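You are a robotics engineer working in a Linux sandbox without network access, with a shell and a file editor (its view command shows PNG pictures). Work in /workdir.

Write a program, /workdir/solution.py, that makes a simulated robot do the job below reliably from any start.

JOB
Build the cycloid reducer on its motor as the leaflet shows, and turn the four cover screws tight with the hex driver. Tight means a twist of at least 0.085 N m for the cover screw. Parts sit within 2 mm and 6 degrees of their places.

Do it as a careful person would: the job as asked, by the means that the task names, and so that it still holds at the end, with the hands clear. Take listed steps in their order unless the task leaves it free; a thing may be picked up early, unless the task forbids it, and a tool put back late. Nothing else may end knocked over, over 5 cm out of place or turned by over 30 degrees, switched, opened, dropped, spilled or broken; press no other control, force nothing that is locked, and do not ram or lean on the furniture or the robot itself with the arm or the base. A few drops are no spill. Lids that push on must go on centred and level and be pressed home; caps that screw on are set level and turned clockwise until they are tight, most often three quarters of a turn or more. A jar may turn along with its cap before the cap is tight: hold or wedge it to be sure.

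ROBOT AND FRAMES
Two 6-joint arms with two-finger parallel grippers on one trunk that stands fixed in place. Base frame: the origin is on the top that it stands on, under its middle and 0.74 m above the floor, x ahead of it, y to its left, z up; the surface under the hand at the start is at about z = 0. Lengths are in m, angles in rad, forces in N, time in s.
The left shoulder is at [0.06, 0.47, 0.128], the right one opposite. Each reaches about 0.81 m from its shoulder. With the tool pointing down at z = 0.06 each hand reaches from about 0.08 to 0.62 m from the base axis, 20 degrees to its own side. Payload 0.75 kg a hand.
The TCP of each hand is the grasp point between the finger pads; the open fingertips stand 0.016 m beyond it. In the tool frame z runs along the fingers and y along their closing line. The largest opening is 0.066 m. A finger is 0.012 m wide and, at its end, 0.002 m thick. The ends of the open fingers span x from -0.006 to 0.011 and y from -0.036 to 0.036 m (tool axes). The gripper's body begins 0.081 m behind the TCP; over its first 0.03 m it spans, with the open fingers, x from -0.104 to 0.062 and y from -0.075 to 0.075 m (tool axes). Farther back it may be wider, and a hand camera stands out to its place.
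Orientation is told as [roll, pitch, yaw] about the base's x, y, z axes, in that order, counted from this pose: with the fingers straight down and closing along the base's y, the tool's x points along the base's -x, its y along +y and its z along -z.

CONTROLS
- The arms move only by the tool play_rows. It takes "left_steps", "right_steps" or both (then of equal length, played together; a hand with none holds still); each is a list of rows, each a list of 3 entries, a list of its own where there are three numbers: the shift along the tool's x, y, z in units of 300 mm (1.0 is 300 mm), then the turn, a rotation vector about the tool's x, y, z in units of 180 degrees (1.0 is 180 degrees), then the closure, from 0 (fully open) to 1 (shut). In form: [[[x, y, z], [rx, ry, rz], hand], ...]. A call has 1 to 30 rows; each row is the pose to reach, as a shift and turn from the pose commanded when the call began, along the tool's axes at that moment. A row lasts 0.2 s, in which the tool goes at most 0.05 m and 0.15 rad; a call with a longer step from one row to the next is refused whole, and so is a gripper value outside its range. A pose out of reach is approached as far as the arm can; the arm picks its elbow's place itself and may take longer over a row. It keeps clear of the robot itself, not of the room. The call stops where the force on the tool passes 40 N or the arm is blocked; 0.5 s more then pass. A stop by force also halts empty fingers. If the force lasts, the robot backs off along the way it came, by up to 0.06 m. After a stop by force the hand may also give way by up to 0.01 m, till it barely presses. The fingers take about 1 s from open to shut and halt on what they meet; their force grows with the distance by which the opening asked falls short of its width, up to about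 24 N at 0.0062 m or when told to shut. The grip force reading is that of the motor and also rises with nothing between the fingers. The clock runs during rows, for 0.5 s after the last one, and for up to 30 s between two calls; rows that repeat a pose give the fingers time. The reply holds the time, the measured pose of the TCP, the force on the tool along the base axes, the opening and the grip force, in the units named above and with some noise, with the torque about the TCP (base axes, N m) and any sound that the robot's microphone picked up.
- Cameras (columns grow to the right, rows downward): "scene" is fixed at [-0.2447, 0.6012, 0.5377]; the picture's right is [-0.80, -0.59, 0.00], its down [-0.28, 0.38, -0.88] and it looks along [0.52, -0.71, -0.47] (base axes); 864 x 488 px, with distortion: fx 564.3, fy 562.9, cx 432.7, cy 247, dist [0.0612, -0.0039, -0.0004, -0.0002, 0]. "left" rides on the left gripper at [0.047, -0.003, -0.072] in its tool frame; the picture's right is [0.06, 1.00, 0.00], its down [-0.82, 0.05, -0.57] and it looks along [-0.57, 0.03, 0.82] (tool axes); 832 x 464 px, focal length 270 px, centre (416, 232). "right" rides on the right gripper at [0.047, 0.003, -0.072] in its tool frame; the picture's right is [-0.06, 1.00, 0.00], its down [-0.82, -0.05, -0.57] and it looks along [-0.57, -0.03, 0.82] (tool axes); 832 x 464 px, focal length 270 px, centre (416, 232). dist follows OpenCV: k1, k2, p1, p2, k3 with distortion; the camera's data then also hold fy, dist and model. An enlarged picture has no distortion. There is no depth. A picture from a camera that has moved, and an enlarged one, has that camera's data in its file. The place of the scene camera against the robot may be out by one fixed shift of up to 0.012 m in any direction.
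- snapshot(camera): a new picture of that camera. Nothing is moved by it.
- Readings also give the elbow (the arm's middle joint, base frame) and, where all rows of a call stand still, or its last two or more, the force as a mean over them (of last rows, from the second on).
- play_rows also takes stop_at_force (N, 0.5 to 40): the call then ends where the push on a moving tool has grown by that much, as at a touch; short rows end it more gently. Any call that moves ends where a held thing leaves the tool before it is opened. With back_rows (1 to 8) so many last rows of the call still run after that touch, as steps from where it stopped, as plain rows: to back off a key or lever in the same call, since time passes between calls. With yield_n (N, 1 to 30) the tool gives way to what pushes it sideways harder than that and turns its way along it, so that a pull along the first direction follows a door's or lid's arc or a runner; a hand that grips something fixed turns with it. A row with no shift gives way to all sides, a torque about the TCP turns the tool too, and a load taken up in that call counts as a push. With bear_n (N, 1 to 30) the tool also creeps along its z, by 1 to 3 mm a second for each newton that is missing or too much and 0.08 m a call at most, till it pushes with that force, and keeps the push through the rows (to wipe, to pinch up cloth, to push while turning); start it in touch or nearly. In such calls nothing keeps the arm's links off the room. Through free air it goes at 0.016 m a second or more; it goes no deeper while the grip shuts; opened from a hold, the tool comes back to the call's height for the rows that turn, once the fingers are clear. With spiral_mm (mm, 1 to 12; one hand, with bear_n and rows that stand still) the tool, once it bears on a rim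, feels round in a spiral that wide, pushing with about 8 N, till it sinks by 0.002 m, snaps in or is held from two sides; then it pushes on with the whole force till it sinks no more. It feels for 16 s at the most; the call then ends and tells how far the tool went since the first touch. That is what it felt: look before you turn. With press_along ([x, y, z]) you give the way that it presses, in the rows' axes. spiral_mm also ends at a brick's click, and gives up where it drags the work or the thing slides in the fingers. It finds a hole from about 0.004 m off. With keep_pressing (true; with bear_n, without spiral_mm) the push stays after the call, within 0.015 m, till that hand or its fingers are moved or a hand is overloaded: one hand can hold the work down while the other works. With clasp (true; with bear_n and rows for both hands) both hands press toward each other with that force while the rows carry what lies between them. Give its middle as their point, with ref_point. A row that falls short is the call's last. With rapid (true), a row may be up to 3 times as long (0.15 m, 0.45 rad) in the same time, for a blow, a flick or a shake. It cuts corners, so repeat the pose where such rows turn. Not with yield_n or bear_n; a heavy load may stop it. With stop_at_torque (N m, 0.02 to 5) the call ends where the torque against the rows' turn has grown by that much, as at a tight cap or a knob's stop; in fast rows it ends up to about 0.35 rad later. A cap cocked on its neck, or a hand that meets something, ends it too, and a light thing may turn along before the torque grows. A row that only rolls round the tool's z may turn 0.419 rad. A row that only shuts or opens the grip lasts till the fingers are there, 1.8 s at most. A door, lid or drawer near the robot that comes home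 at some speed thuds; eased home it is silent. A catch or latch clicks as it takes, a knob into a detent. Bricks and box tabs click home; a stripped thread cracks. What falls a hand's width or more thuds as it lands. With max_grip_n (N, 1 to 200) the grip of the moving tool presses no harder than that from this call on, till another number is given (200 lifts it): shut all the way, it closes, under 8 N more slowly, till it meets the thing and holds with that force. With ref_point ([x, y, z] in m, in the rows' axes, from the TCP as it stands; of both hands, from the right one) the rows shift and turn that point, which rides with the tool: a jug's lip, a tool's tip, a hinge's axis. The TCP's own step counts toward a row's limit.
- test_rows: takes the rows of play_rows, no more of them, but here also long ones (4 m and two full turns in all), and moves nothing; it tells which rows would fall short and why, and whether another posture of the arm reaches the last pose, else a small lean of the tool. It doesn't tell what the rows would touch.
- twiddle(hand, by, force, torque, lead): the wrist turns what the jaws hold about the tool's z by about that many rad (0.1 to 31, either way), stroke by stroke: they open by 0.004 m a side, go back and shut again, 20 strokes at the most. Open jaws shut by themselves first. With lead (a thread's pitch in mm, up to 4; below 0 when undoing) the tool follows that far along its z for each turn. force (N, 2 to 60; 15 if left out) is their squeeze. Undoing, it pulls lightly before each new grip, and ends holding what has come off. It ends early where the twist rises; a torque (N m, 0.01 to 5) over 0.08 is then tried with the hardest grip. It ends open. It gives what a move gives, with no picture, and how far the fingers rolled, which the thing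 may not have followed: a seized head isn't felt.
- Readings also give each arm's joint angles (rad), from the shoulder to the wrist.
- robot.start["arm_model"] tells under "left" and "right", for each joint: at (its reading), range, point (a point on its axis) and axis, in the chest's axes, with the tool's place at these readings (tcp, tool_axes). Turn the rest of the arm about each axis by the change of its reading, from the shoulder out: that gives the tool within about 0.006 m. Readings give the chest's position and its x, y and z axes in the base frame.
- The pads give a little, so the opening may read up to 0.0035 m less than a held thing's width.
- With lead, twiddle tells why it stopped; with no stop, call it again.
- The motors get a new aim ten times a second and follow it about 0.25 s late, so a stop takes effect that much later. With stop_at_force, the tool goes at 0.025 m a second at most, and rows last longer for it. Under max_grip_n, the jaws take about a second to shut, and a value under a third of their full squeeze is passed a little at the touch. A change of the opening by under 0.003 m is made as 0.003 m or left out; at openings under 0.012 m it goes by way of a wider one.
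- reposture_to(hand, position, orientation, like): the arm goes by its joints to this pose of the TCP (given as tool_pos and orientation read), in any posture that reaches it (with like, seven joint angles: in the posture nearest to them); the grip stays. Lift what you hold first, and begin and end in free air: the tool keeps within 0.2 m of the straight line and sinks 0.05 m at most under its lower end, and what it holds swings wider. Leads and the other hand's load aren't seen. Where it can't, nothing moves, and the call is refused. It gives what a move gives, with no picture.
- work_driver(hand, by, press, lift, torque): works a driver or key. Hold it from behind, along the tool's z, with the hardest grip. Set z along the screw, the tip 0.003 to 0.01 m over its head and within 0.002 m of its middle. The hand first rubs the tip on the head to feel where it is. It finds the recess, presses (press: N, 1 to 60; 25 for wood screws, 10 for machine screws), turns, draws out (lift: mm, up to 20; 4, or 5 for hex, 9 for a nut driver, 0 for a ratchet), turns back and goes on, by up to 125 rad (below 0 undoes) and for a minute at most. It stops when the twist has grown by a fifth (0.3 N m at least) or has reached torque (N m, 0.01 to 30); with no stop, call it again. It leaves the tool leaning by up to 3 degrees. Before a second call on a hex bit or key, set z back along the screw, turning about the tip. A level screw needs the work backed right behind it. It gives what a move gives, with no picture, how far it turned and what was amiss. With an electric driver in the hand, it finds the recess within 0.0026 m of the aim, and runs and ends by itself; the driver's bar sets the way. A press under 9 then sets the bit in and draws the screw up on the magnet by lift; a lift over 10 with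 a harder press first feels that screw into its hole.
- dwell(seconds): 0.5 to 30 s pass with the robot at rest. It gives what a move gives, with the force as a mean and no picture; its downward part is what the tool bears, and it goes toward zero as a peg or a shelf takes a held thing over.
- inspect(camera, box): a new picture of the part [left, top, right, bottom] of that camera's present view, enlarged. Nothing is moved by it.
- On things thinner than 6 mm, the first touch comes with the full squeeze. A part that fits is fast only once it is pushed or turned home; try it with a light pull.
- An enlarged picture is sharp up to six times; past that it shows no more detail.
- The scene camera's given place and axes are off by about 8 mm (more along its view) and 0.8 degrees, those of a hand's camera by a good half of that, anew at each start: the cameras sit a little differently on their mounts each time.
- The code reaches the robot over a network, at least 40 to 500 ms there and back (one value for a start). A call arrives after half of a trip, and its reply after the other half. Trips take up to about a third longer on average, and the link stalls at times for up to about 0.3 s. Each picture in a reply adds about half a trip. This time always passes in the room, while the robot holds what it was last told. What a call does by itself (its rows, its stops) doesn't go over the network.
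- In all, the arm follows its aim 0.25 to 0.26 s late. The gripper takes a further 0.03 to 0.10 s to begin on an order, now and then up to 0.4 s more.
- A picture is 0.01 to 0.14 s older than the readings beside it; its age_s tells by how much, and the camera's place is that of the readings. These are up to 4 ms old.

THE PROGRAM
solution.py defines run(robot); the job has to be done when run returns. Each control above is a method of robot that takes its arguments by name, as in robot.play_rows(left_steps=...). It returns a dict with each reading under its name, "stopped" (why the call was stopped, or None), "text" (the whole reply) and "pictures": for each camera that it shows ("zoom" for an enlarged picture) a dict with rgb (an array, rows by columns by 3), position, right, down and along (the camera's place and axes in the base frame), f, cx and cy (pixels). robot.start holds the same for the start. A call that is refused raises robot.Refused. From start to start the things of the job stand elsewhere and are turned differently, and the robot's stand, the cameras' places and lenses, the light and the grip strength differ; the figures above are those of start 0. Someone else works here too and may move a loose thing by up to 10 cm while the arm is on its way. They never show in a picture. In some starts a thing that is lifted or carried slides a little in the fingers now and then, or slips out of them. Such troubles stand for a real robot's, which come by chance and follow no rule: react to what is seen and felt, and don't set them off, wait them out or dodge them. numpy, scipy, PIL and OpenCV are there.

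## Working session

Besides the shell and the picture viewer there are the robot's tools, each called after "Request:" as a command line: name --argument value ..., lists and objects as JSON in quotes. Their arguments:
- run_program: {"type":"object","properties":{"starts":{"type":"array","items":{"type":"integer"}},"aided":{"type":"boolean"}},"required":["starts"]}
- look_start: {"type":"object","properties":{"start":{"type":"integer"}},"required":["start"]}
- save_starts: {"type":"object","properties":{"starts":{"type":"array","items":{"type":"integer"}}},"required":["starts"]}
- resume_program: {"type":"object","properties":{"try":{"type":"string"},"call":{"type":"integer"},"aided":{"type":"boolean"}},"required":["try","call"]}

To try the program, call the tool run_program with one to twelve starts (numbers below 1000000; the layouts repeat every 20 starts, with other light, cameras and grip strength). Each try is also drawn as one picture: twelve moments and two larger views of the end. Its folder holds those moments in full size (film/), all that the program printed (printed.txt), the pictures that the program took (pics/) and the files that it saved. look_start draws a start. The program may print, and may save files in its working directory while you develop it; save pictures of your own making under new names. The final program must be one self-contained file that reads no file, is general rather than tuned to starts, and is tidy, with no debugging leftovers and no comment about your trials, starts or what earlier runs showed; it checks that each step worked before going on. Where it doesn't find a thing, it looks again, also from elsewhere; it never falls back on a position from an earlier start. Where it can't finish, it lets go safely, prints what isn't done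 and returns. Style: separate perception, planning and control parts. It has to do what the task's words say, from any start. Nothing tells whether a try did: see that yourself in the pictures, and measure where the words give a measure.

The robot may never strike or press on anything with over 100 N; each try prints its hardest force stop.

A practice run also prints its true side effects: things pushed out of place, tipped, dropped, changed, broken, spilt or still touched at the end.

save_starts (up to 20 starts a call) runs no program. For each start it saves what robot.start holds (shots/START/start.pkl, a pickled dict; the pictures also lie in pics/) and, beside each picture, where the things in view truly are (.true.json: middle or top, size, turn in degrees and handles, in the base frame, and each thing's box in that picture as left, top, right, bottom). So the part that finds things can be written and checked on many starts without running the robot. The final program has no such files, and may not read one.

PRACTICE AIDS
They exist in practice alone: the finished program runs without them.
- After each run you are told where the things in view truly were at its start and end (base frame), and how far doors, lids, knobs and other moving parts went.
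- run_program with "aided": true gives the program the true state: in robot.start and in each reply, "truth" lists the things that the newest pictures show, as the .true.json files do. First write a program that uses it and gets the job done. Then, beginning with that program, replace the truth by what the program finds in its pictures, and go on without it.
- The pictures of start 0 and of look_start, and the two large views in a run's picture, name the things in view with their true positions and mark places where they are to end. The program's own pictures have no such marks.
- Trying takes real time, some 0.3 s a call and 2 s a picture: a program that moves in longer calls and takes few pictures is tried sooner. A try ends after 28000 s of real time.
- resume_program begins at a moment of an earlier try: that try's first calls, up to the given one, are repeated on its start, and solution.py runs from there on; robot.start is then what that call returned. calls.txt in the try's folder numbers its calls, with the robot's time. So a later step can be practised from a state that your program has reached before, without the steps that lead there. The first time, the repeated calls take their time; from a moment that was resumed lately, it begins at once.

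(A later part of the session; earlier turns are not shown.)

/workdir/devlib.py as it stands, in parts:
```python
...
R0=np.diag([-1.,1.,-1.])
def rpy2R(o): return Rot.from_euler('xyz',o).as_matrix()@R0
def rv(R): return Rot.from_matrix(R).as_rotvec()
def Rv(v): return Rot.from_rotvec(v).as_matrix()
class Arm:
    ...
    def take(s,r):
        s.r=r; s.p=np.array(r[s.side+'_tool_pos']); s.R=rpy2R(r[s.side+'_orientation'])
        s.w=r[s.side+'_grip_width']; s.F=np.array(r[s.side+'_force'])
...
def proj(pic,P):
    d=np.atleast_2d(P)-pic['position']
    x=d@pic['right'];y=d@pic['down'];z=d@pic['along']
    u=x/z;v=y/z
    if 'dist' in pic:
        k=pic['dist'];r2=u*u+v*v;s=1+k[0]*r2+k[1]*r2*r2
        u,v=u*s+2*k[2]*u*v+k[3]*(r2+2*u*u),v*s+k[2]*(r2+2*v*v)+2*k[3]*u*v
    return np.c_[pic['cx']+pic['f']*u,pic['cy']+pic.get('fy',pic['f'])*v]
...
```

View /workdir/v/a.png

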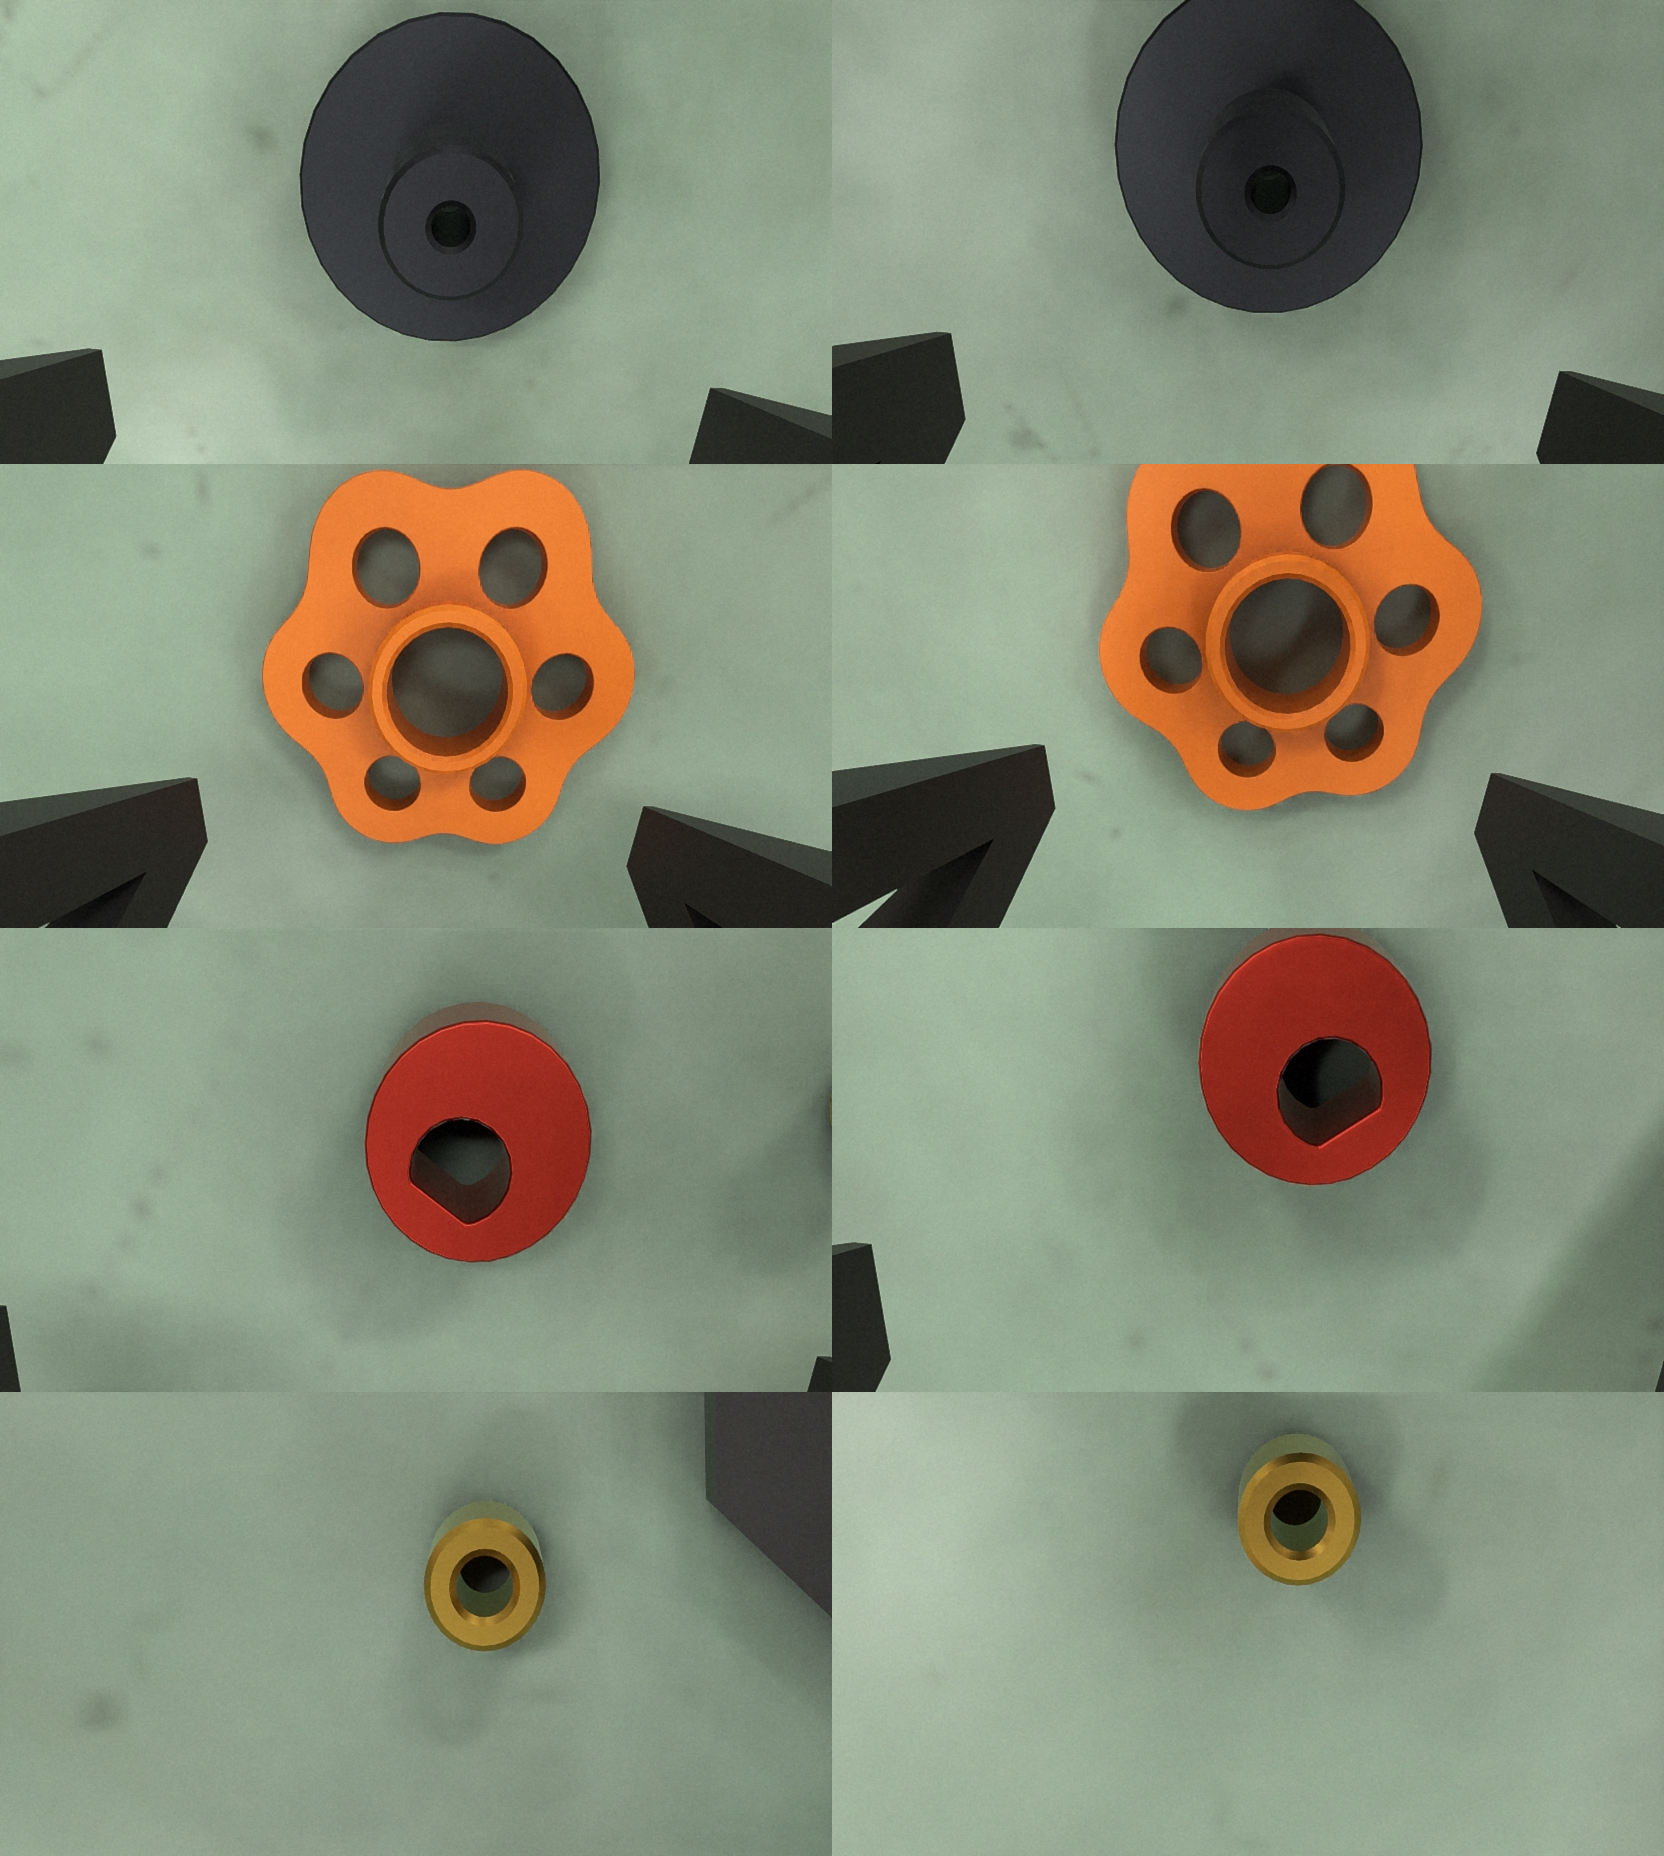

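View /workdir/v/b.png

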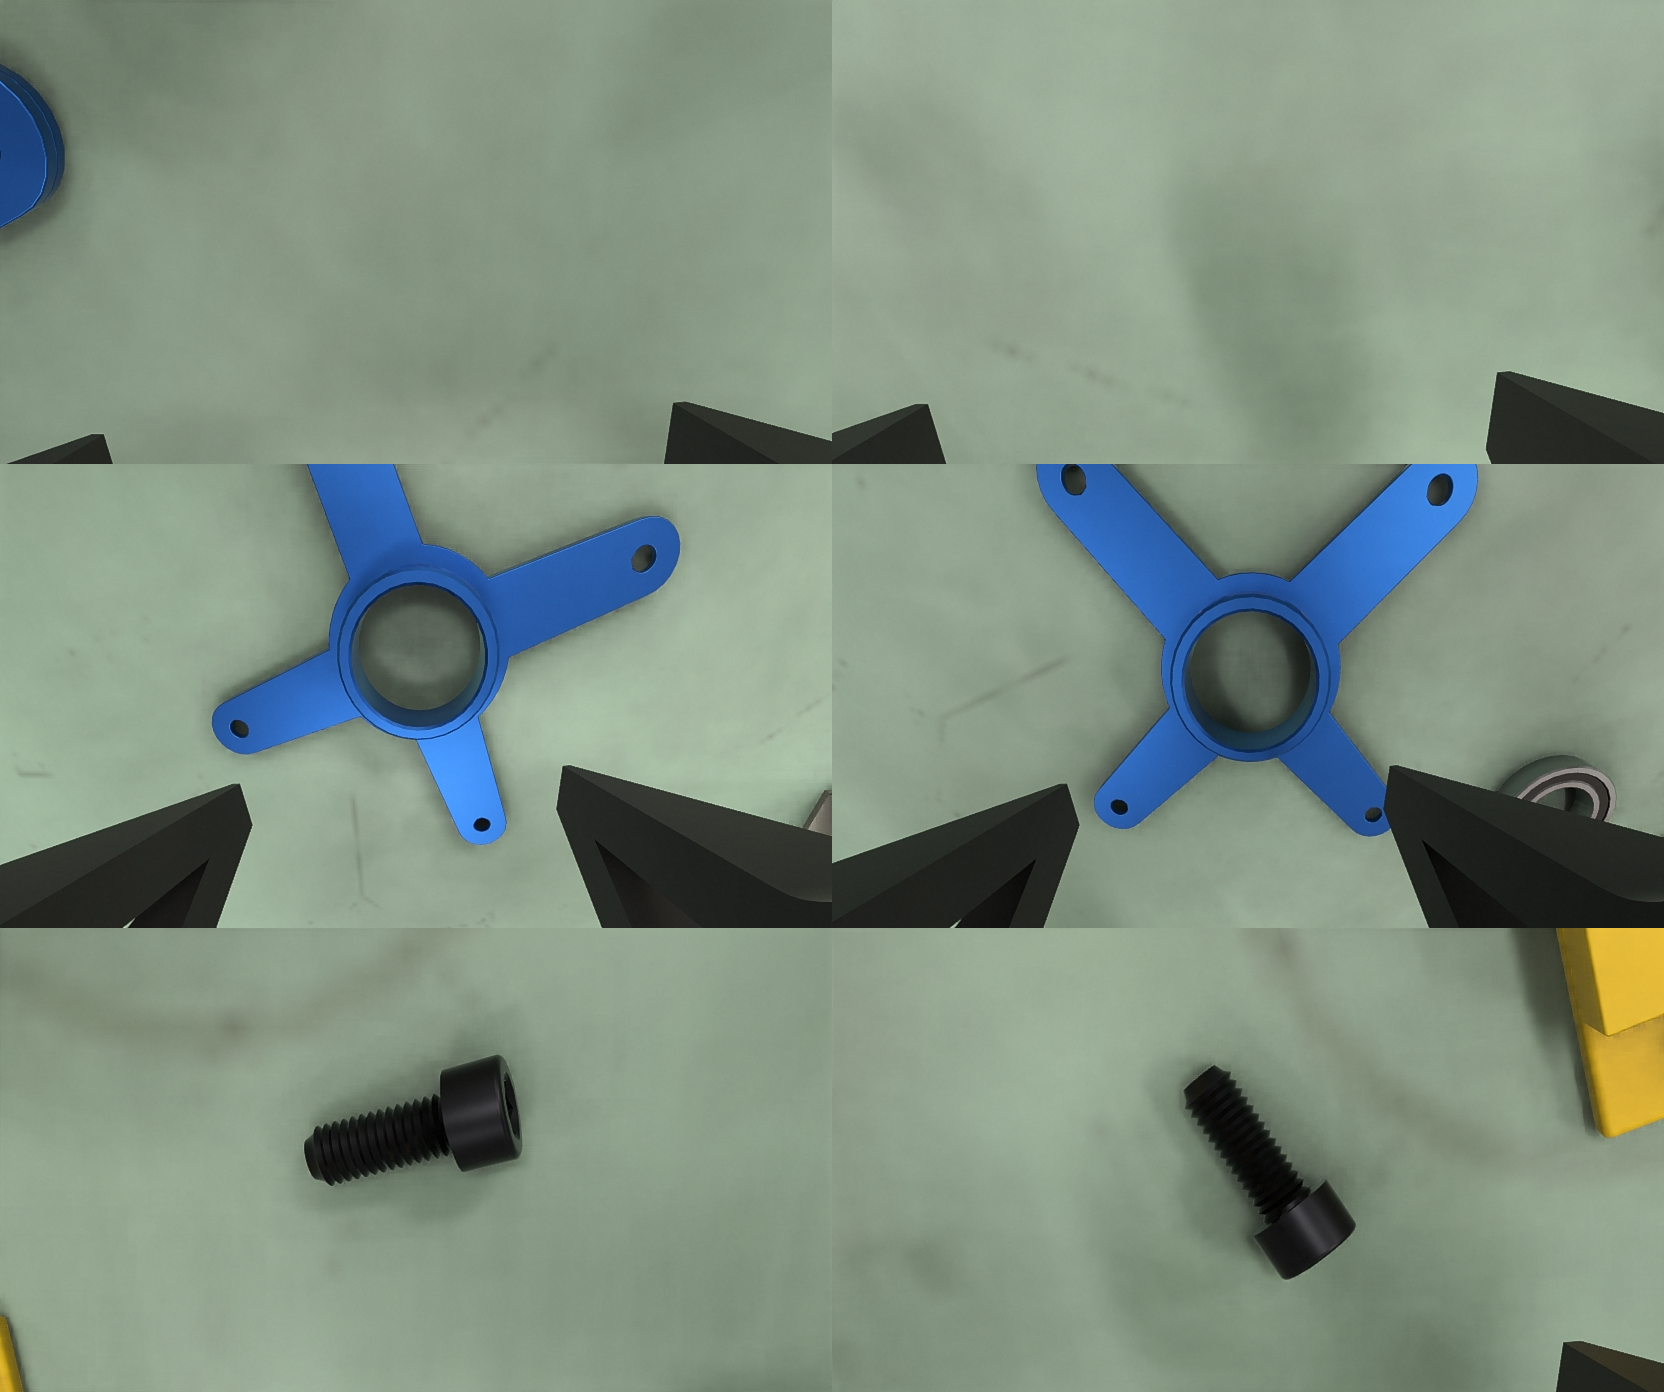

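View /workdir/v/c.png

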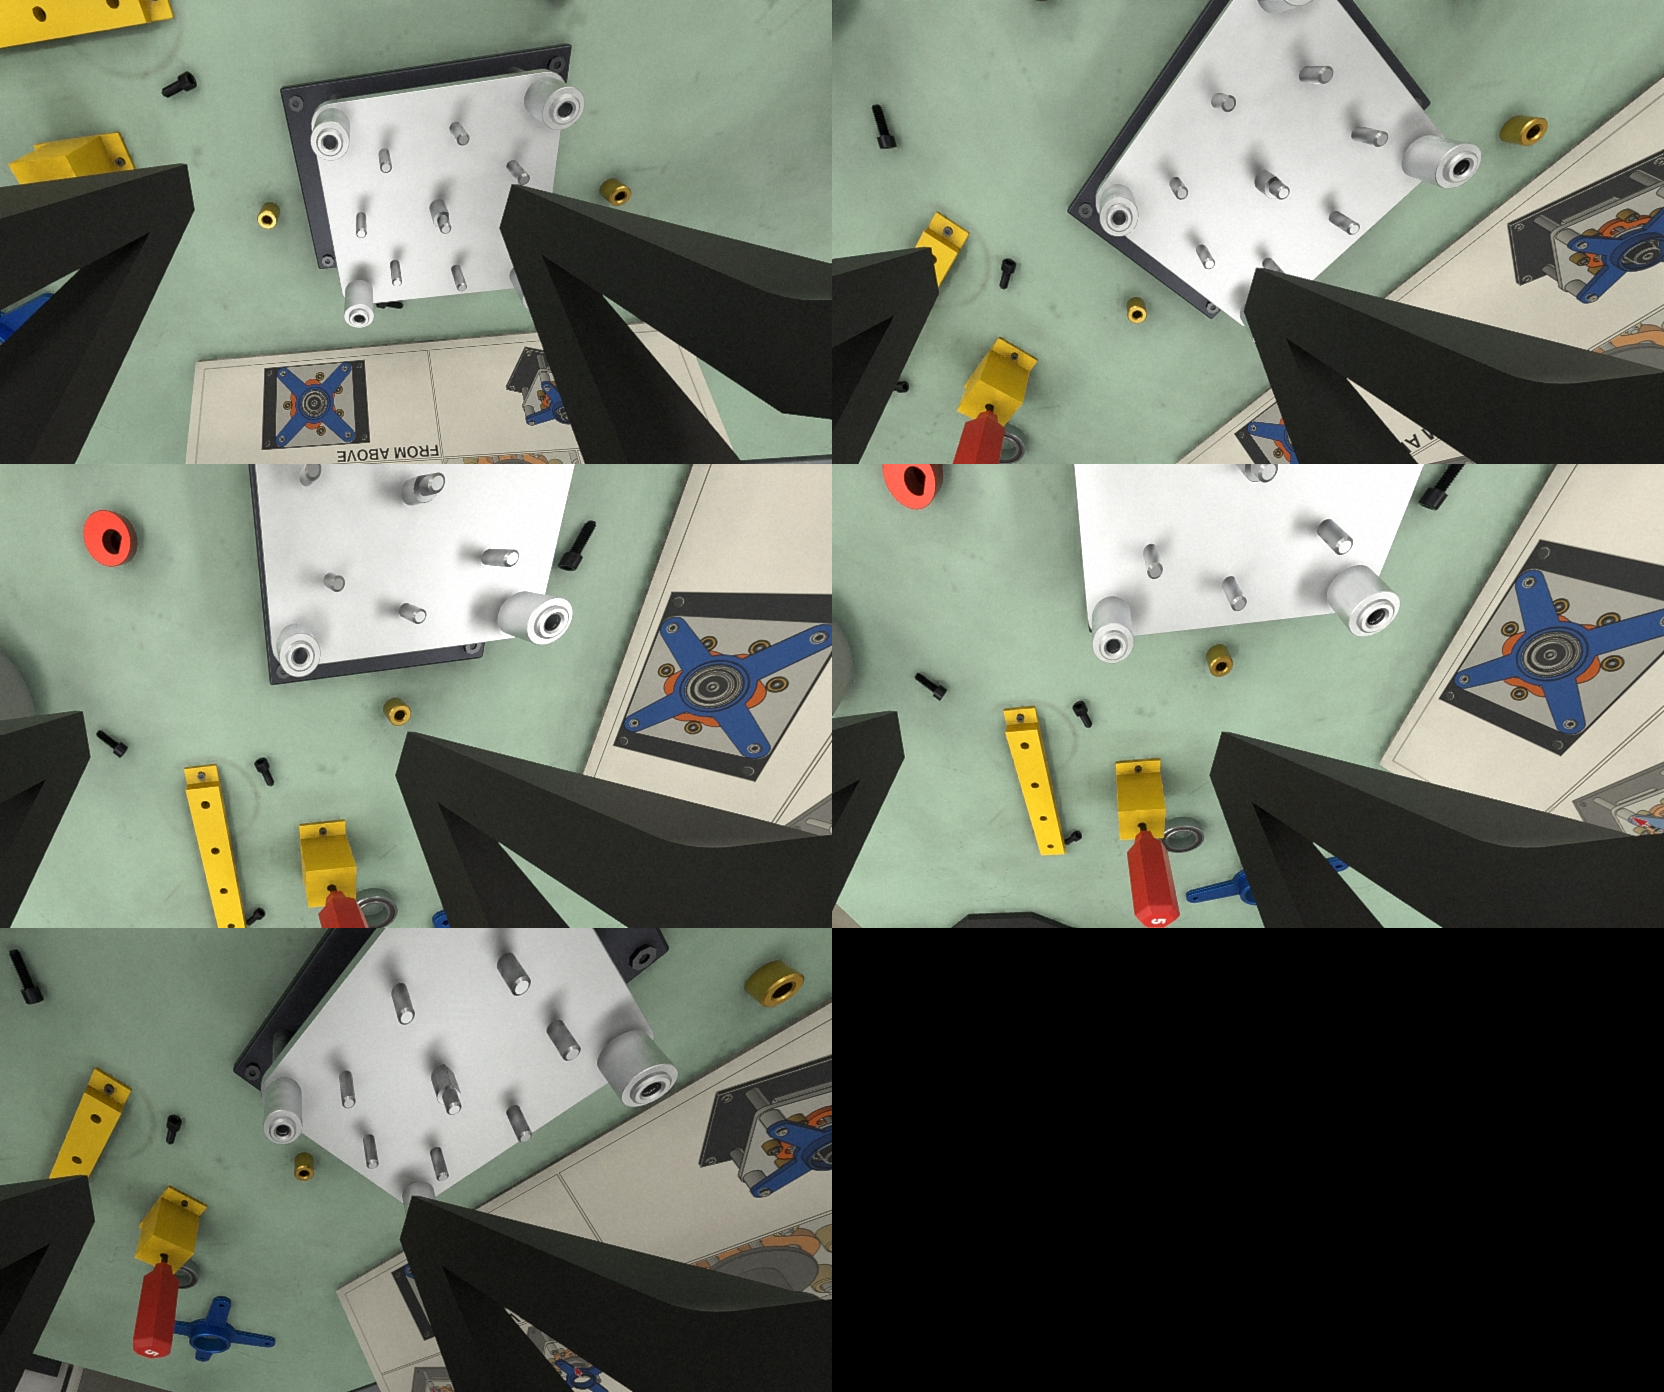

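```bash
cd /workdir; d=$(ls -d runs/* | tail -1); grep -v "^{" $d/printed.txt | cut -c1-200 | head -24
```

```text
left go [0.2893 0.4356 0.2   ] err [-0.2 -0.3  2.1] [ 0.11  0.29 -0.  ] F [ 7.  -0.7  3.7] w 0.066 None t 1.2 real 0.6 []
left go [0.221 0.356 0.2  ] err [ 3.6 -2.7  1. ] [ 0.34 -0.4  -0.12] F [ 4.5 -4.1  2.1] w 0.066 None t 2.4 real 0.6 []
left go [0.2306 0.356  0.1268] err [ 1.4 -1.6  2.9] [-0.   -0.4  -0.06] F [ 0.4 -1.2  4.4] w 0.066 None t 3.5 real 0.6 []
left go [0.2245 0.3471 0.1268] err [1.6 0.1 0.4] [ 0.1  -0.27  0.17] F [ 2.1 -0.7  2.1] w 0.066 None t 6.3 real 1.2 []
left go [0.2245 0.3471 0.2   ] err [ 0.1 -0.9 -6.3] [ 0.49  0.31 -0.06] F [ 0.1  1.5 -5.1] w 0.066 None t 7.5 real 0.5 []
left go [0.2245 0.3471 0.2   ] err [ 0.2 -0.7 -5.5] [ 0.49  0.31 -0.06] F [-0.3  1.2 -5.5] w 0.066 None t 8.3 real 0.3 []
left go [0.037 0.204 0.2  ] err [-0.4  5.2 -4.2] [ 1.01 -0.71 -0.12] F [ 0.9  6.3 -3.7] w 0.066 None t 10.1 real 0.8 []
left go [0.0543 0.204  0.0766] err [ 0.7  1.4 -0.9] [ 0.11 -0.69  0.  ] F [ 0.  -1.   3.4] w 0.066 None t 12.7 real 1.3 []
left go [0.0433 0.1879 0.0766] err [ 2.5  4.4 -4.3] [ 0.87 -0.83 -0.18] F [-0.5  3.3  1.2] w 0.066 None t 15.5 real 1.0 []
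left go [0.0433 0.1879 0.2   ] err [  1.6   0.7 -11.6] [ 1.33 -0.9  -0.07] F [ 0.2 -0.6 -5.6] w 0.066 None t 17.0 real 0.5 []
left go [0.0433 0.1879 0.2   ] err [  1.4   0.6 -10.4] [ 1.44 -0.86 -0.07] F [ 0.2 -0.3 -6. ] w 0.066 None t 17.8 real 0.3 []
left go [0.129 0.072 0.2  ] err [-0.6  5.  -7.1] [ 0.66 -0.6   0.05] F [-1.5  8.1 -3.8] w 0.066 None t 19.1 real 0.9 []
left go [0.1474 0.072  0.0718] err [ 0.6 -0.2 -1. ] [ 0.17 -0.63 -0.29] F [0.  1.5 0.9] w 0.066 None t 21.8 real 1.1 []
left go [0.1357 0.0549 0.0718] err [ 1.9  4.3 -4.5] [ 1.04 -0.45  0.45] F [-1.3  9.2 -1.9] w 0.066 None t 24.6 real 1.1 []
left go [0.1357 0.0549 0.2   ] err [  1.2   1.7 -14.9] [ 2.1  -0.35  0.04] F [-0.1  0.3 -5.5] w 0.066 None t 26.0 real 0.5 []
left go [0.1357 0.0549 0.2   ] err [  1.1   2.  -14.1] [ 2.1  -0.35  0.04] F [-1.  -0.5 -4.8] w 0.066 None t 26.8 real 0.3 []
left go [0.106 0.341 0.2  ] err [ 3.2 -0.9  1.1] [-0.02 -0.74 -0.06] F [ 0.6 -3.5  3.3] w 0.066 None t 28.7 real 0.9 []
left go [0.1244 0.341  0.0708] err [-2.5  0.2 28.4] [  0.33  -0.56 -14.72] F [ 1.4 -3.2  3.7] w 0.066 None t 30.9 real 0.9 []
left go [0.1127 0.3239 0.0708] err [-6.7  8.4 24.5] [  1.02  -0.27 -13.93] F [-0.8  5.  -2.3] w 0.066 None t 33.7 real 1.1 []
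left go [0.1127 0.3239 0.2   ] err [-7.5  6.3 22.7] [  1.02  -0.28 -14.16] F [-0.2  0.8 -4.5] w 0.066 None t 35.3 real 0.6 []
right go [ 0.3006 -0.4697  0.2   ] err [2.8 0.3 2.3] [0.   0.23 0.  ] F [5.5 0.6 3. ] w 0.066 None t 36.4 real 0.5 []
right go [ 0.353 -0.18   0.2  ] err [-2.9 -1.4 -1.7] [-0.52  0.11  0.23] F [-7.  -6.6 -3.8] w 0.066 None t 38.4 real 1.1 []
right go [ 0.3714 -0.18    0.0688] err [-0.4  0.2  0.1] [-0.29  0.    0.  ] F [1.8 1.7 4. ] w 0.066 None t 39.9 real 0.8 []
right go [ 0.3597 -0.1629  0.0688] err [ 0.7 -3.8 -2.3] [-0.9   0.23 -0.34] F [-6.3 -7.  -1.2] w 0.066 None t 42.7 real 1.1 []
```

```bash
cd /workdir
cat > ba0.py <<'E'
import numpy as np,pickle,json,cv2
from devlib import *
from scipy.optimize import least_squares
d='runs/004_start1/'
def ld(f):
    j=json.load(open(f)); return {k:(np.array(v) if isinstance(v,list) else v) for k,v in j.items()}
pics=[pickle.load(open(d+'motor%d.pkl'%i,'rb')) for i in range(5)]
pics.append(ld('runs/002_start1/pics/007_zoom.json'))
pics.append(ld('runs/003_start1/pics/003_zoom.json'))
pics.append(ld('runs/003_start1/pics/005_zoom.json'))
# features: P(sx,sy) post hole; k pin idx (angle 180+k*360/7); S shaft top; B base bolt; T table points
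obs=[{'P--':(331,142),'P-+':(565,108),'P+-':(359,318),0:(459,133),1:(385,161),2:(361,224),3:(396,274),4:(461,278),6:(520,173),'S':(443,220),'B--':(295,104),'B-+':(557,65),'B+-':(327,261),'r0':(267,219),'r1':(620,194),'C--':(281,88),'C-+':(571,44)},
{'P--':(1119-832,217),'P++':(1460-832,166),0:(1225-832,102),1:(1179-832,189),2:(1208-832,260),4:(1352-832,227),5:(1381-832,138),6:(1326-832,74),'S':(1282-832,186),'B--':(1085-832,211),'r0':(1136-832,314),'r2':(1533-832,130)},
{'P--':(300,655-464),'P+-':(553,622-464),1:(337,583-464),2:(418,614-464),3:(512,557-464),'S':(437,482-464),'r0':(399,714-464)},
{'P--':(1113-832,645-464),'P+-':(1378-832,616-464),2:(1238-832,602-464),3:(1344-832,544-464),'r0':(1221-832,665-464)},
{'P--':(283,1130-928),'P++':(654,1087-928),0:(406,1016-928),1:(348,1102-928),2:(372,1163-928),3:(441,1175-928),4:(523,1135-928),5:(571,1053-928),6:(521,985-928),'S':(454,1107-928),'r0':(303,1172-928)},
{'P++':(1318-864,1021-972),'P-+':(1133-864,1139-972),'P--':(1267-864,1311-972),'P+-':(1454-864,1182-972),'S':(1293-864,1162-972),5:(1275-864,1085-972),4:(1355-864,1104-972),3:(1388-864,1171-972),2:(1350-864,1238-972),1:(1268-864,1252-972),0:(1204-864,1202-972),6:(1209-864,1129-972),'r0':(1462-864,1384-972),'r1':(1192-864,1016-972),'r3':(1042-864,1219-972),'r4':(978-864,1321-972),'B--':(1293-864,1416-972),'B+-':(1483-864,1286-972)},
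]
obs[0].pop('r1'); obs[1].pop('r2')
T={'r0':(0.285,-0.041,0.016),'r1':(0.3,0.196,0.016),'r3':(0.175,0.146,0.016),'r4':(0.121,0.119,0.016)}
def pt(k,g):
    mx,my,yaw,a,hp,r,hpin,hs,bx,by,hb,cx,cy,ph=g
    sg={'+':1,'-':-1}
    if k in T: return np.array(T[k])
    if isinstance(k,int): t=np.pi+k*2*np.pi/7+ph; p=[r*np.cos(t),r*np.sin(t),hpin]
    elif k=='S': p=[0,0,hs]
    elif k[0]=='P': p=[a*sg[k[1]],a*sg[k[2]],hp]
    elif k[0]=='B': p=[bx*sg[k[1]],by*sg[k[2]],hb]
    elif k[0]=='C': p=[cx*sg[k[1]],cy*sg[k[2]],hb-0.001]
    return Rv([0,0,yaw])@p+[mx,my,0]
def cam(p,x):
    R=Rv(x[3:]); q=dict(p); q['position']=p['position']+x[:3]
    for k in('right','down','along'): q[k]=R@p[k]
    return q
def res(x):
    g=x[:14]; o=[]
    for i,ob in enumerate(obs):
        c=x[14+6*i:20+6*i]; q=cam(pics[i],c)
        for k,uv in ob.items(): o+=list(proj(q,pt(k,g))[0]-uv)
        o+=list(c[:3]/0.02)+list(c[3:]/0.1)
    return np.array(o)
x0=np.r_[0.275,0.062,0,0.05,0.09,0.042,0.075,0.085,0.055,0.07,0.008,0.06,0.08,0,np.zeros(6*len(obs))]
s=least_squares(res,x0,loss='soft_l1')
print(dict(zip('mx,my,yaw,a,hp,r,hpin,hs,bx,by,hb,cx,cy,ph'.split(','),np.round(s.x[:14],4))))
print(np.round(s.x[14:].reshape(-1,6)*[1000,1000,1000,57.3,57.3,57.3],1)); print(np.round(res(s.x),1))
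E
python3 ba0.py
```

```text
{'mx': np.float64(0.2705), 'my': np.float64(0.0718), 'yaw': np.float64(0.0002), 'a': np.float64(0.0524), 'hp': np.float64(0.0856), 'r': np.float64(0.0443), 'hpin': np.float64(0.0771), 'hs': np.float64(0.0826), 'bx': np.float64(0.0563), 'by': np.float64(0.078), 'hb': np.float64(0.0116), 'cx': np.float64(0.066), 'cy': np.float64(0.0849), 'ph': np.float64(-0.2275)}
[[ 9.6 -4.9  5.5 -1.6  1.5  3.1]
 [ 0.8 -8.5 -2.3 -1.8  0.5  3.2]
 [-6.2 -6.  -5.1 -2.3  0.2  3.2]
 [-5.5 -5.9 -3.3 -2.2  0.9  3.2]
 [-2.7 -6.6 -2.5 -2.7  0.7  2.4]
 [ 2.9  2.2  5.5 -0.5  0.   0.1]]
[-0.6 -5.1 -5.6 -3.4  0.2 -5.9  1.5  0.7  0.6 -0.   0.4  2.4  0.4  1.5
 -0.9  2.7 -0.2  0.3  0.6  1.2  0.2 -0.2 -0.1 -0.3 -0.4 -0.5  0.4 -0.5
 -0.2  0.2 -0.2 -0.2  0.5 -0.2  0.3 -0.3  0.3  0.5 -0.3 -0.9  0.7  0.1
  3.3 -0.5  2.1  1.3  0.1  0.8 -0.3 -0.2 -1.3 -0.2 -0.9 -0.7 -0.7  4.3
 -0.3 -0.2  0.5 -0.1  0.  -0.4 -0.1 -0.3  0.1  0.6 -0.2  0.8 -0.5  0.
  0.3 -1.2  0.7  0.8 -0.6  0.1  0.  -0.6  0.7 -0.1 -0.3 -0.3 -0.3 -0.4
  0.   0.6 -0.4  0.5 -1.5 -0.1  0.6 -0.5  0.5 -0.   0.3  0.2 -0.3 -0.3
 -0.2 -0.4  0.2  0.6 -1.2  1.1 -1.9  1.5 -0.1 -0.1  0.1 -0.8 -0.  -0.7
  1.  -0.6  1.3 -0.4  0.7 -0.9  0.3  0.8 -0.9 -0.1  0.1  1.1 -0.1 -0.3
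 -0.1 -0.5  0.1  0.4 -1.7  0.3  0.1 -1.2  0.9 -4.5 -0.1 -0.3 -0.2  0.6
  0.4  0.2 -0.1  0.3  1.   0.9  0.5  0.4 -0.9  0.2 -0.3  0.1 -0.6 -1.1
 -1.9  0.6  0.8 -0.5 -0.5  0.3  0.2  0.5  0.9 -0.3  0.2 -0.5  0.1  0.1
  0.3 -0.1  0.   0. ]
```

```bash
cd /workdir; cat >> devlib.py <<'E'

UP,FORE,TOOL,BEND=0.30585,0.30,0.1997,0.1960
def rx(a): c,s=math.cos(a),math.sin(a); return np.array([[1,0,0],[0,c,-s],[0,s,c]])
def ry(a): c,s=math.cos(a),math.sin(a); return np.array([[c,0,s],[0,1,0],[-s,0,c]])
def rz(a): c,s=math.cos(a),math.sin(a); return np.array([[c,-s,0],[s,c,0],[0,0,1]])
class Kin:
    def __init__(s,side):
        s.sg=-1 if side=='left' else 1
        s.S=np.array([0.06,-0.47*s.sg,0.128])
        s.m=np.array([s.sg,1,1,s.sg,1,s.sg])
    def frames(s,q):
        q=np.array(q)*s.m
        R1=rz(q[0]); R2=R1@ry(q[1]); E=s.S+R2@ry(BEND)@[0,0,UP]
        R3=R2@ry(q[2]); W=E+R3@[0,0,FORE]; R4=R3@rz(q[3]); R5=R4@ry(q[4]); R6=R5@rz(q[5])
        P=W+R6@[0,0,TOOL]
        ax=np.array([R1[:,2],R1[:,1],R1[:,1],R3[:,2],R4[:,1],R5[:,2]])*s.m[:,None]
        return P,R6,np.array([s.S,s.S,E,W,W,W]),ax
    def fk(s,q): return s.frames(q)[:2]
    def jac(s,q):
        P,R,o,ax=s.frames(q)
        return np.vstack([np.cross(ax,P-o).T,ax.T])
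    def ik(s,p,R):
        W=p-R[:,2]*TOOL-s.S; a=math.atan2(W[1],W[0]); h=math.hypot(W[0],W[1]); d=np.linalg.norm(W)
        if d>=UP+FORE: return None
        el=math.acos((d*d-UP*UP-FORE*FORE)/(2*UP*FORE))
        u=math.atan2(h,W[2])-math.atan2(FORE*math.sin(el),UP+FORE*math.cos(el))
        q2=u-BEND;q3=el+BEND
        M=(rz(a)@ry(q2+q3)).T@R
        return np.array([a,q2,q3,math.atan2(M[1,2],M[0,2]),math.acos(M[2,2]),math.atan2(M[2,1],-M[2,0])])*s.m
def R2rpy(R): return Rot.from_matrix(R@R0.T).as_euler('xyz')
def q6(r,side): return np.array(r[side+'_joint angles'])[[0,1,3,4,5,6]]
def q7(q): return [q[0],q[1],0.,q[2],q[3],q[4],q[5]]
E
python3 - <<'E'
from devlib import *
for s in (0,3,5):
  st=pickle.load(open(f'shots/{s}/start.pkl','rb'))
  for side in('left','right'):
    K=Kin(side);m=st['arm_model'][side];q=np.array(m['at'])[[0,1,3,4,5,6]]
    p,R=K.fk(q); print(np.round((p-[0,0,.128]-m['tcp'])*1000,2),np.round(rv(R@np.array(m['tool_axes']))*1000,2),np.round(K.ik(p,R)-q,6), np.round((p-st[side+'_tool_pos'])*1000,2))
E
cat > solution.py <<'E'
import sys,os
sys.path.insert(0,'/workdir')
from devlib import *
def run(robot):
    log=[]
    for side,poses in (('left',[(0.28,0.06,0.16),(0.25,0.25,0.08)]),('right',[(0.28,-0.02,0.16),(0.3,-0.3,0.1)])):
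        A=Arm(robot,side);K=Kin(side)
        for P in poses:
            R=rpy2R([0,0,0]);P=np.array(P);q0=K.ik(P,R)
            r=robot.reposture_to(hand=side,position=list(P+[0,0,0.06]),orientation=[0,0,0],like=q7(K.ik(P+[0,0,0.06],R)))
            print(r['text'][:200]); A.take(r);A.cp=P+[0,0,0.06];A.cR=R
            def go(dq,hold=0):
                p,R=K.fk(q0+dq); r=A.go(p,R,hold=hold); r.pop('truth',0); log.append((side,q0+dq,r))
            go(np.zeros(6))
            for amp in (0.04,):
                for sg in (1,-1):
                    for k in range(1,11): go(np.ones(6)*sg*amp*k/10*[0.5,1,-1,1,1,1])
                    for k in range(9,-1,-1): go(np.ones(6)*sg*amp*k/10*[0.5,1,-1,1,1,1])
            rng=np.random.default_rng(1)
            for i in range(20): go(rng.uniform(-1,1,6)*0.03)
            for i in range(6):
                r=robot.dwell(seconds=3); log.append((side,log[-1][1],r))
        A.go([0.3,-0.47*K.sg,0.25],rpy2R([0,0,0]))
    pickle.dump(log,open('log.pkl','wb'))
E
```

```text
[-0.1  -0.01 -0.04] [-0.1   0.8  -0.82] [ 0.  0. -0.  0.  0.  0.] [-0.2  -0.31 -0.04]
[-0.11  0.03 -0.03] [-0.09  0.83  0.79] [ 0.  0. -0. -0.  0. -0.] [-0.11 -0.37 -0.03]
[-0.06 -0.    0.07] [-0.04  0.72 -0.77] [ 0. -0.  0.  0.  0. -0.] [-0.06 -0.2   0.17]
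[-0.11 -0.02  0.03] [0.07 0.78 0.89] [ 0. -0.  0.  0. -0.  0.] [-0.11 -0.22  0.23]
[-0.06 -0.03 -0.06] [ 0.06  0.95 -0.72] [-0. -0. -0.  0.  0. -0.] [ 0.04 -0.13  0.04]
[-0.09  0.02  0.04] [0.09 0.75 0.79] [0. 0. 0. 0. 0. 0.] [-0.09  0.12  0.04]
```

Request:
run_program --starts '[1,25]'

```text
start 1: the program ran to its end; ended at 288 s after 274 calls; force stops 0; side effects: none; picture: runs/005_start1/film.png
truly, at the start (base frame, m): ring roller middle [0.106, 0.341, 0.008], turned -65.0 degrees; ring roller middle [0.3, 0.196, 0.008], turned 143.0 degrees; ring roller middle [0.121, 0.119, 0.008], turned 72.0 degrees; ring roller middle [0.175, 0.146, 0.008], turned -127.0 degrees; ring roller middle [0.389, 0.178, 0.008], turned 81.0 degrees; ring roller middle [0.285, -0.041, 0.008], turned -165.0 degrees; ring roller middle [0.39, 0.3, 0.008], turned 36.0 degrees; eccentric cam middle [0.129, 0.072, 0.009], turned 150.0 degrees; cycloid disc middle [0.037, 0.204, 0.009], turned -173.0 degrees; output flange middle [0.221, 0.356, 0.025], turned 56.0 degrees; output bearing middle [0.353, -0.18, 0.006], turned 85.0 degrees; reducer cover middle [0.37, -0.313, 0.01], turned -113.0 degrees; cover screw middle [0.093, -0.04, 0.004], turned -166.0 degrees; cover screw middle [0.196, -0.077, 0.004], turned -14.0 degrees; cover screw middle [0.171, -0.219, 0.004], turned -72.0 degrees; cover screw middle [0.378, 0.037, 0.004], turned 63.0 degrees
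truly, at the end (base frame, m): ring roller middle [0.106, 0.341, 0.008], turned -65.0 degrees; ring roller middle [0.3, 0.196, 0.008], turned 143.0 degrees; ring roller middle [0.121, 0.119, 0.008], turned 72.0 degrees; ring roller middle [0.175, 0.146, 0.008], turned -127.0 degrees; ring roller middle [0.389, 0.178, 0.008], turned 81.0 degrees; ring roller middle [0.285, -0.041, 0.008], turned -165.0 degrees; ring roller middle [0.39, 0.3, 0.008], turned 36.0 degrees; eccentric cam middle [0.129, 0.072, 0.009], turned 150.0 degrees; cycloid disc middle [0.037, 0.204, 0.009], turned -173.0 degrees; output flange middle [0.221, 0.356, 0.025], turned 56.0 degrees; output bearing middle [0.353, -0.18, 0.006], turned 85.0 degrees; reducer cover middle [0.37, -0.313, 0.01], turned -113.0 degrees; cover screw middle [0.093, -0.04, 0.004], turned -166.0 degrees; cover screw middle [0.196, -0.077, 0.004], turned -14.0 degrees; cover screw middle [0.171, -0.219, 0.004], turned -72.0 degrees; cover screw middle [0.378, 0.037, 0.004], turned 63.0 degrees
[ 0.4  0.6 -6.5] [-0.18  0.75 -0.1 ] F [ 7.3  4.7 -1.7] w 0.066 None t 250.8 real 0.3 []
right go [ 0.3084 -0.2984  0.0981] err [-4.7 -3.6 -5.3] [-0.82  1.08  0.29] F [-5.7 -3.9  0. ] w 0.066 None t 251.7 real 0.4 []
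right go [ 0.3007 -0.3087  0.1001] err [-1.   1.4 -5.8] [-0.4   0.94  0.33] F [ 7.2  5.1 -1.8] w 0.066 None t 252.5 real 0.3 []
right go [ 0.2989 -0.2936  0.0954] err [-4.8 -4.  -3.3] [-0.64  1.12 -0.33] F [-5.  -3.8  0.9] w 0.066 None t 253.2 real 0.4 []
right go [ 0.2955 -0.2992  0.1048] err [-2.1 -0.8 -6.9] [-0.79  0.89  0.31] F [ 3.3  2.8 -3.3] w 0.066 None t 254.0 real 0.4 []
right go [ 0.3065 -0.3111  0.1002] err [-4.3 -1.4 -3.9] [-0.22  0.74 -0.16] F [-5.7 -3.7 -3. ] w 0.066 None t 254.8 real 0.6 []
right go [ 0.2937 -0.3024  0.0987] err [ 1.2 -0.8 -3. ] [-0.71  0.66 -0.23] F [5.1 3.4 0.9] w 0.066 None t 255.6 real 0.4 []
right go [ 0.3013 -0.3029  0.0914] err [-1.1 -1.4 -2.1] [-0.35  0.28  0.19] F [-1.6 -0.4  1.2] w 0.066 None t 256.3 real 0.4 []
right go [ 0.2919 -0.3074  0.1016] err [ 1.4 -0.2 -6.3] [-0.78  0.9  -0.08] F [ 6.8  4.6 -1.6] w 0.066 None t 257.1 real 0.4 []
right go [ 0.2959 -0.3048  0.1063] err [-3.  -2.7 -8.7] [-0.86  1.66 -0.32] F [ 2.4  1.4 -3.9] w 0.066 None t 257.9 real 0.3 []
right go [ 0.2983 -0.3013  0.0927] err [-1.1 -0.9 -0.4] [-0.32  0.18  0.22] F [0.6 1.2 4.2] w 0.066 None t 258.6 real 0.4 []
right go [ 0.296  -0.3007  0.1   ] err [-3.3 -2.1 -7.8] [-0.46  1.16 -0.24] F [-1.7 -0.2 -3.7] w 0.066 None t 259.4 real 0.4 []
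right go [ 0.2925 -0.3018  0.0909] err [-1.8 -1.6 -2.4] [-0.31  0.11  0.06] F [-2.3 -3.1  0.3] w 0.066 None t 260.3 real 0.4 []
right go [ 0.2953 -0.3007  0.1024] err [-2.4 -1.  -5.9] [-0.98  1.39 -0.06] F [ 5.6  3.7 -0.1] w 0.066 None t 261.0 real 0.3 []
right go [ 0.3055 -0.2984  0.1076] err [-4.2 -2.9 -6.5] [-1.    1.39  0.07] F [-2.4 -1.5 -2.6] w 0.066 None t 261.8 real 0.5 []
right go [ 0.3029 -0.3035  0.0996] err [-2.5 -1.9 -2.8] [-0.63  0.23  0.38] F [-6.4 -3.2 -1.7] w 0.066 None t 262.6 real 0.4 []
right go [ 0.2916 -0.3003  0.0928] err [0.1 0.2 0.3] [ 0.13  0.27 -0.54] F [1.5 1.4 3.5] w 0.066 None t 263.3 real 0.4 []
right go [ 0.304  -0.2917  0.1087] err [-4.6 -3.2 -8.6] [-0.99  1.96  0.03] F [ 1.   0.6 -4.6] w 0.066 None t 264.3 real 0.4 []
right go [ 0.2993 -0.2973  0.1086] err [-0.9 -0.3 -7. ] [-0.86  0.77 -0.09] F [ 4.8  3.8 -3.8] w 0.066 None t 265.1 real 0.4 []
right go [ 0.3  -0.47  0.25] err [-1.4  2.4 -9.8] [0.   1.43 0.  ] F [ 1.1 -0.4 -4.3] w 0.066 None t 288.0 real 0.7 []

start 25: the program ran to its end; ended at 285 s after 274 calls; force stops 0; side effects: none; picture: runs/005_start25/film.png
truly, at the start (base frame, m): ring roller middle [0.321, 0.233, 0.008], turned 16.0 degrees; ring roller middle [0.159, 0.034, 0.008], turned -74.0 degrees; ring roller middle [0.414, 0.276, 0.008], turned -128.0 degrees; ring roller middle [0.094, 0.27, 0.008], turned -47.0 degrees; ring roller middle [0.526, 0.3, 0.008], turned -159.0 degrees; ring roller middle [0.37, -0.173, 0.008], turned -106.0 degrees; ring roller middle [0.187, 0.229, 0.008], turned -39.0 degrees; eccentric cam middle [0.475, -0.112, 0.009], turned 21.0 degrees; cycloid disc middle [0.306, 0.147, 0.009], turned -134.0 degrees; output flange middle [0.419, 0.125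, 0.025], turned 80.0 degrees; output bearing middle [0.404, -0.263, 0.006], turned 171.0 degrees; reducer cover middle [0.505, -0.452, 0.01], turned -21.0 degrees; cover screw middle [0.157, -0.08, 0.004], turned -146.0 degrees; cover screw middle [0.416, -0.169, 0.004], turned -49.0 degrees; cover screw middle [0.258, 0.056, 0.004], turned 34.0 degrees; cover screw middle [0.236, -0.1, 0.004], turned -67.0 degrees
truly, at the end (base frame, m): ring roller middle [0.321, 0.233, 0.008], turned 16.0 degrees; ring roller middle [0.159, 0.034, 0.008], turned -74.0 degrees; ring roller middle [0.414, 0.276, 0.008], turned -128.0 degrees; ring roller middle [0.094, 0.27, 0.008], turned -47.0 degrees; ring roller middle [0.526, 0.3, 0.008], turned -159.0 degrees; ring roller middle [0.37, -0.173, 0.008], turned -106.0 degrees; ring roller middle [0.187, 0.229, 0.008], turned -39.0 degrees; eccentric cam middle [0.475, -0.112, 0.009], turned 21.0 degrees; cycloid disc middle [0.306, 0.147, 0.009], turned -134.0 degrees; output flange middle [0.419, 0.125, 0.025], turned 80.0 degrees; output bearing middle [0.404, -0.263, 0.006], turned 171.0 degrees; reducer cover middle [0.505, -0.452, 0.01], turned -21.0 degrees; cover screw middle [0.157, -0.08, 0.004], turned -146.0 degrees; cover screw middle [0.416, -0.169, 0.004], turned -49.0 degrees; cover screw middle [0.258, 0.056, 0.004], turned 34.0 degrees; cover screw middle [0.236, -0.1, 0.004], turned -67.0 degrees
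] [-0.41  0.75 -0.33] F [ 6.4  5.1 -1.2] w 0.066 None t 248.3 real 0.3 []
right go [ 0.3084 -0.2984  0.0981] err [-5.2 -2.9 -4.7] [-1.    0.86  0.18] F [-4.8 -2.6 -0.2] w 0.066 None t 249.1 real 0.3 []
right go [ 0.3007 -0.3087  0.1001] err [-1.7  1.3 -5.7] [-0.51  1.    0.44] F [ 6.2  5.1 -1.5] w 0.066 None t 249.9 real 0.5 []
right go [ 0.2989 -0.2936  0.0954] err [-4.2 -3.3 -3.1] [-0.7   0.84 -0.1 ] F [-4.6 -3.4  1.1] w 0.066 None t 250.7 real 0.4 []
right go [ 0.2955 -0.2992  0.1048] err [-2.1 -0.7 -7.3] [-1.02  0.89  0.31] F [ 2.6  3.3 -2.9] w 0.066 None t 251.4 real 0.4 []
right go [ 0.3065 -0.3111  0.1002] err [-4.  -1.6 -3.5] [-0.05  0.73  0.01] F [-2.8 -2.2  0.7] w 0.066 None t 252.2 real 0.4 []
right go [ 0.2937 -0.3024  0.0987] err [-0.1 -1.7 -4.9] [-0.99  0.77  0.06] F [ 5.2  3.7 -0.2] w 0.066 None t 253.0 real 0.4 []
right go [ 0.3013 -0.3029  0.0914] err [-2.5 -1.1 -2. ] [-0.34  0.45  0.19] F [-1.5 -0.5  2.1] w 0.066 None t 253.7 real 0.4 []
right go [ 0.2919 -0.3074  0.1016] err [ 0.5  0.2 -5.5] [-0.55  0.89 -0.09] F [ 5.9  4.1 -2.1] w 0.066 None t 254.5 real 0.4 []
right go [ 0.2959 -0.3048  0.1063] err [-3.  -2.8 -8.2] [-0.86  1.43 -0.44] F [ 2.2  1.1 -3.2] w 0.066 None t 255.2 real 0.5 []
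right go [ 0.2983 -0.3013  0.0927] err [-1.2 -0.8 -0.8] [-0.32  0.41  0.22] F [ 0.1 -0.4  2.8] w 0.066 None t 256.0 real 0.4 []
right go [ 0.296  -0.3007  0.1   ] err [-2.8 -1.5 -7.7] [-0.46  1.16 -0.24] F [ 0.2  0.1 -5.1] w 0.066 None t 256.8 real 0.3 []
right go [ 0.2925 -0.3018  0.0909] err [-1.7 -0.5 -2.4] [-0.2   0.35  0.05] F [-4.1 -2.1 -0.6] w 0.066 None t 257.5 real 0.4 []
right go [ 0.2953 -0.3007  0.1024] err [-1.4 -0.8 -5.7] [-0.86  1.11  0.23] F [ 6.7  3.4 -0.1] w 0.066 None t 258.3 real 0.3 []
right go [ 0.3055 -0.2984  0.1076] err [-4.5 -2.7 -7.1] [-0.88  1.28  0.19] F [-1.3 -0.9 -2.3] w 0.066 None t 259.0 real 0.4 []
right go [ 0.3029 -0.3035  0.0996] err [-1.9 -1.2 -2.4] [-0.35  0.05  0.26] F [-3.6 -3.2 -0.4] w 0.066 None t 259.9 real 0.6 []
right go [ 0.2916 -0.3003  0.0928] err [-0.2  0.4 -0.1] [-0.05  0.26 -0.31] F [-0.1  0.7  3.1] w 0.066 None t 260.6 real 0.3 []
right go [ 0.304  -0.2917  0.1087] err [-4.3 -3.1 -9.7] [-1.1   1.84 -0.21] F [ 1.1  1.7 -3.7] w 0.066 None t 261.4 real 0.4 []
right go [ 0.2993 -0.2973  0.1086] err [-1.2  0.2 -6.9] [-0.75  0.66 -0.04] F [ 4.8  2.9 -3.4] w 0.066 None t 262.2 real 0.4 []
right go [ 0.3  -0.47  0.25] err [ 0.5  0.  -8. ] [-0.    1.2   0.11] F [ 1.  -0.7 -4.3] w 0.066 None t 285.1 real 0.8 []
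```

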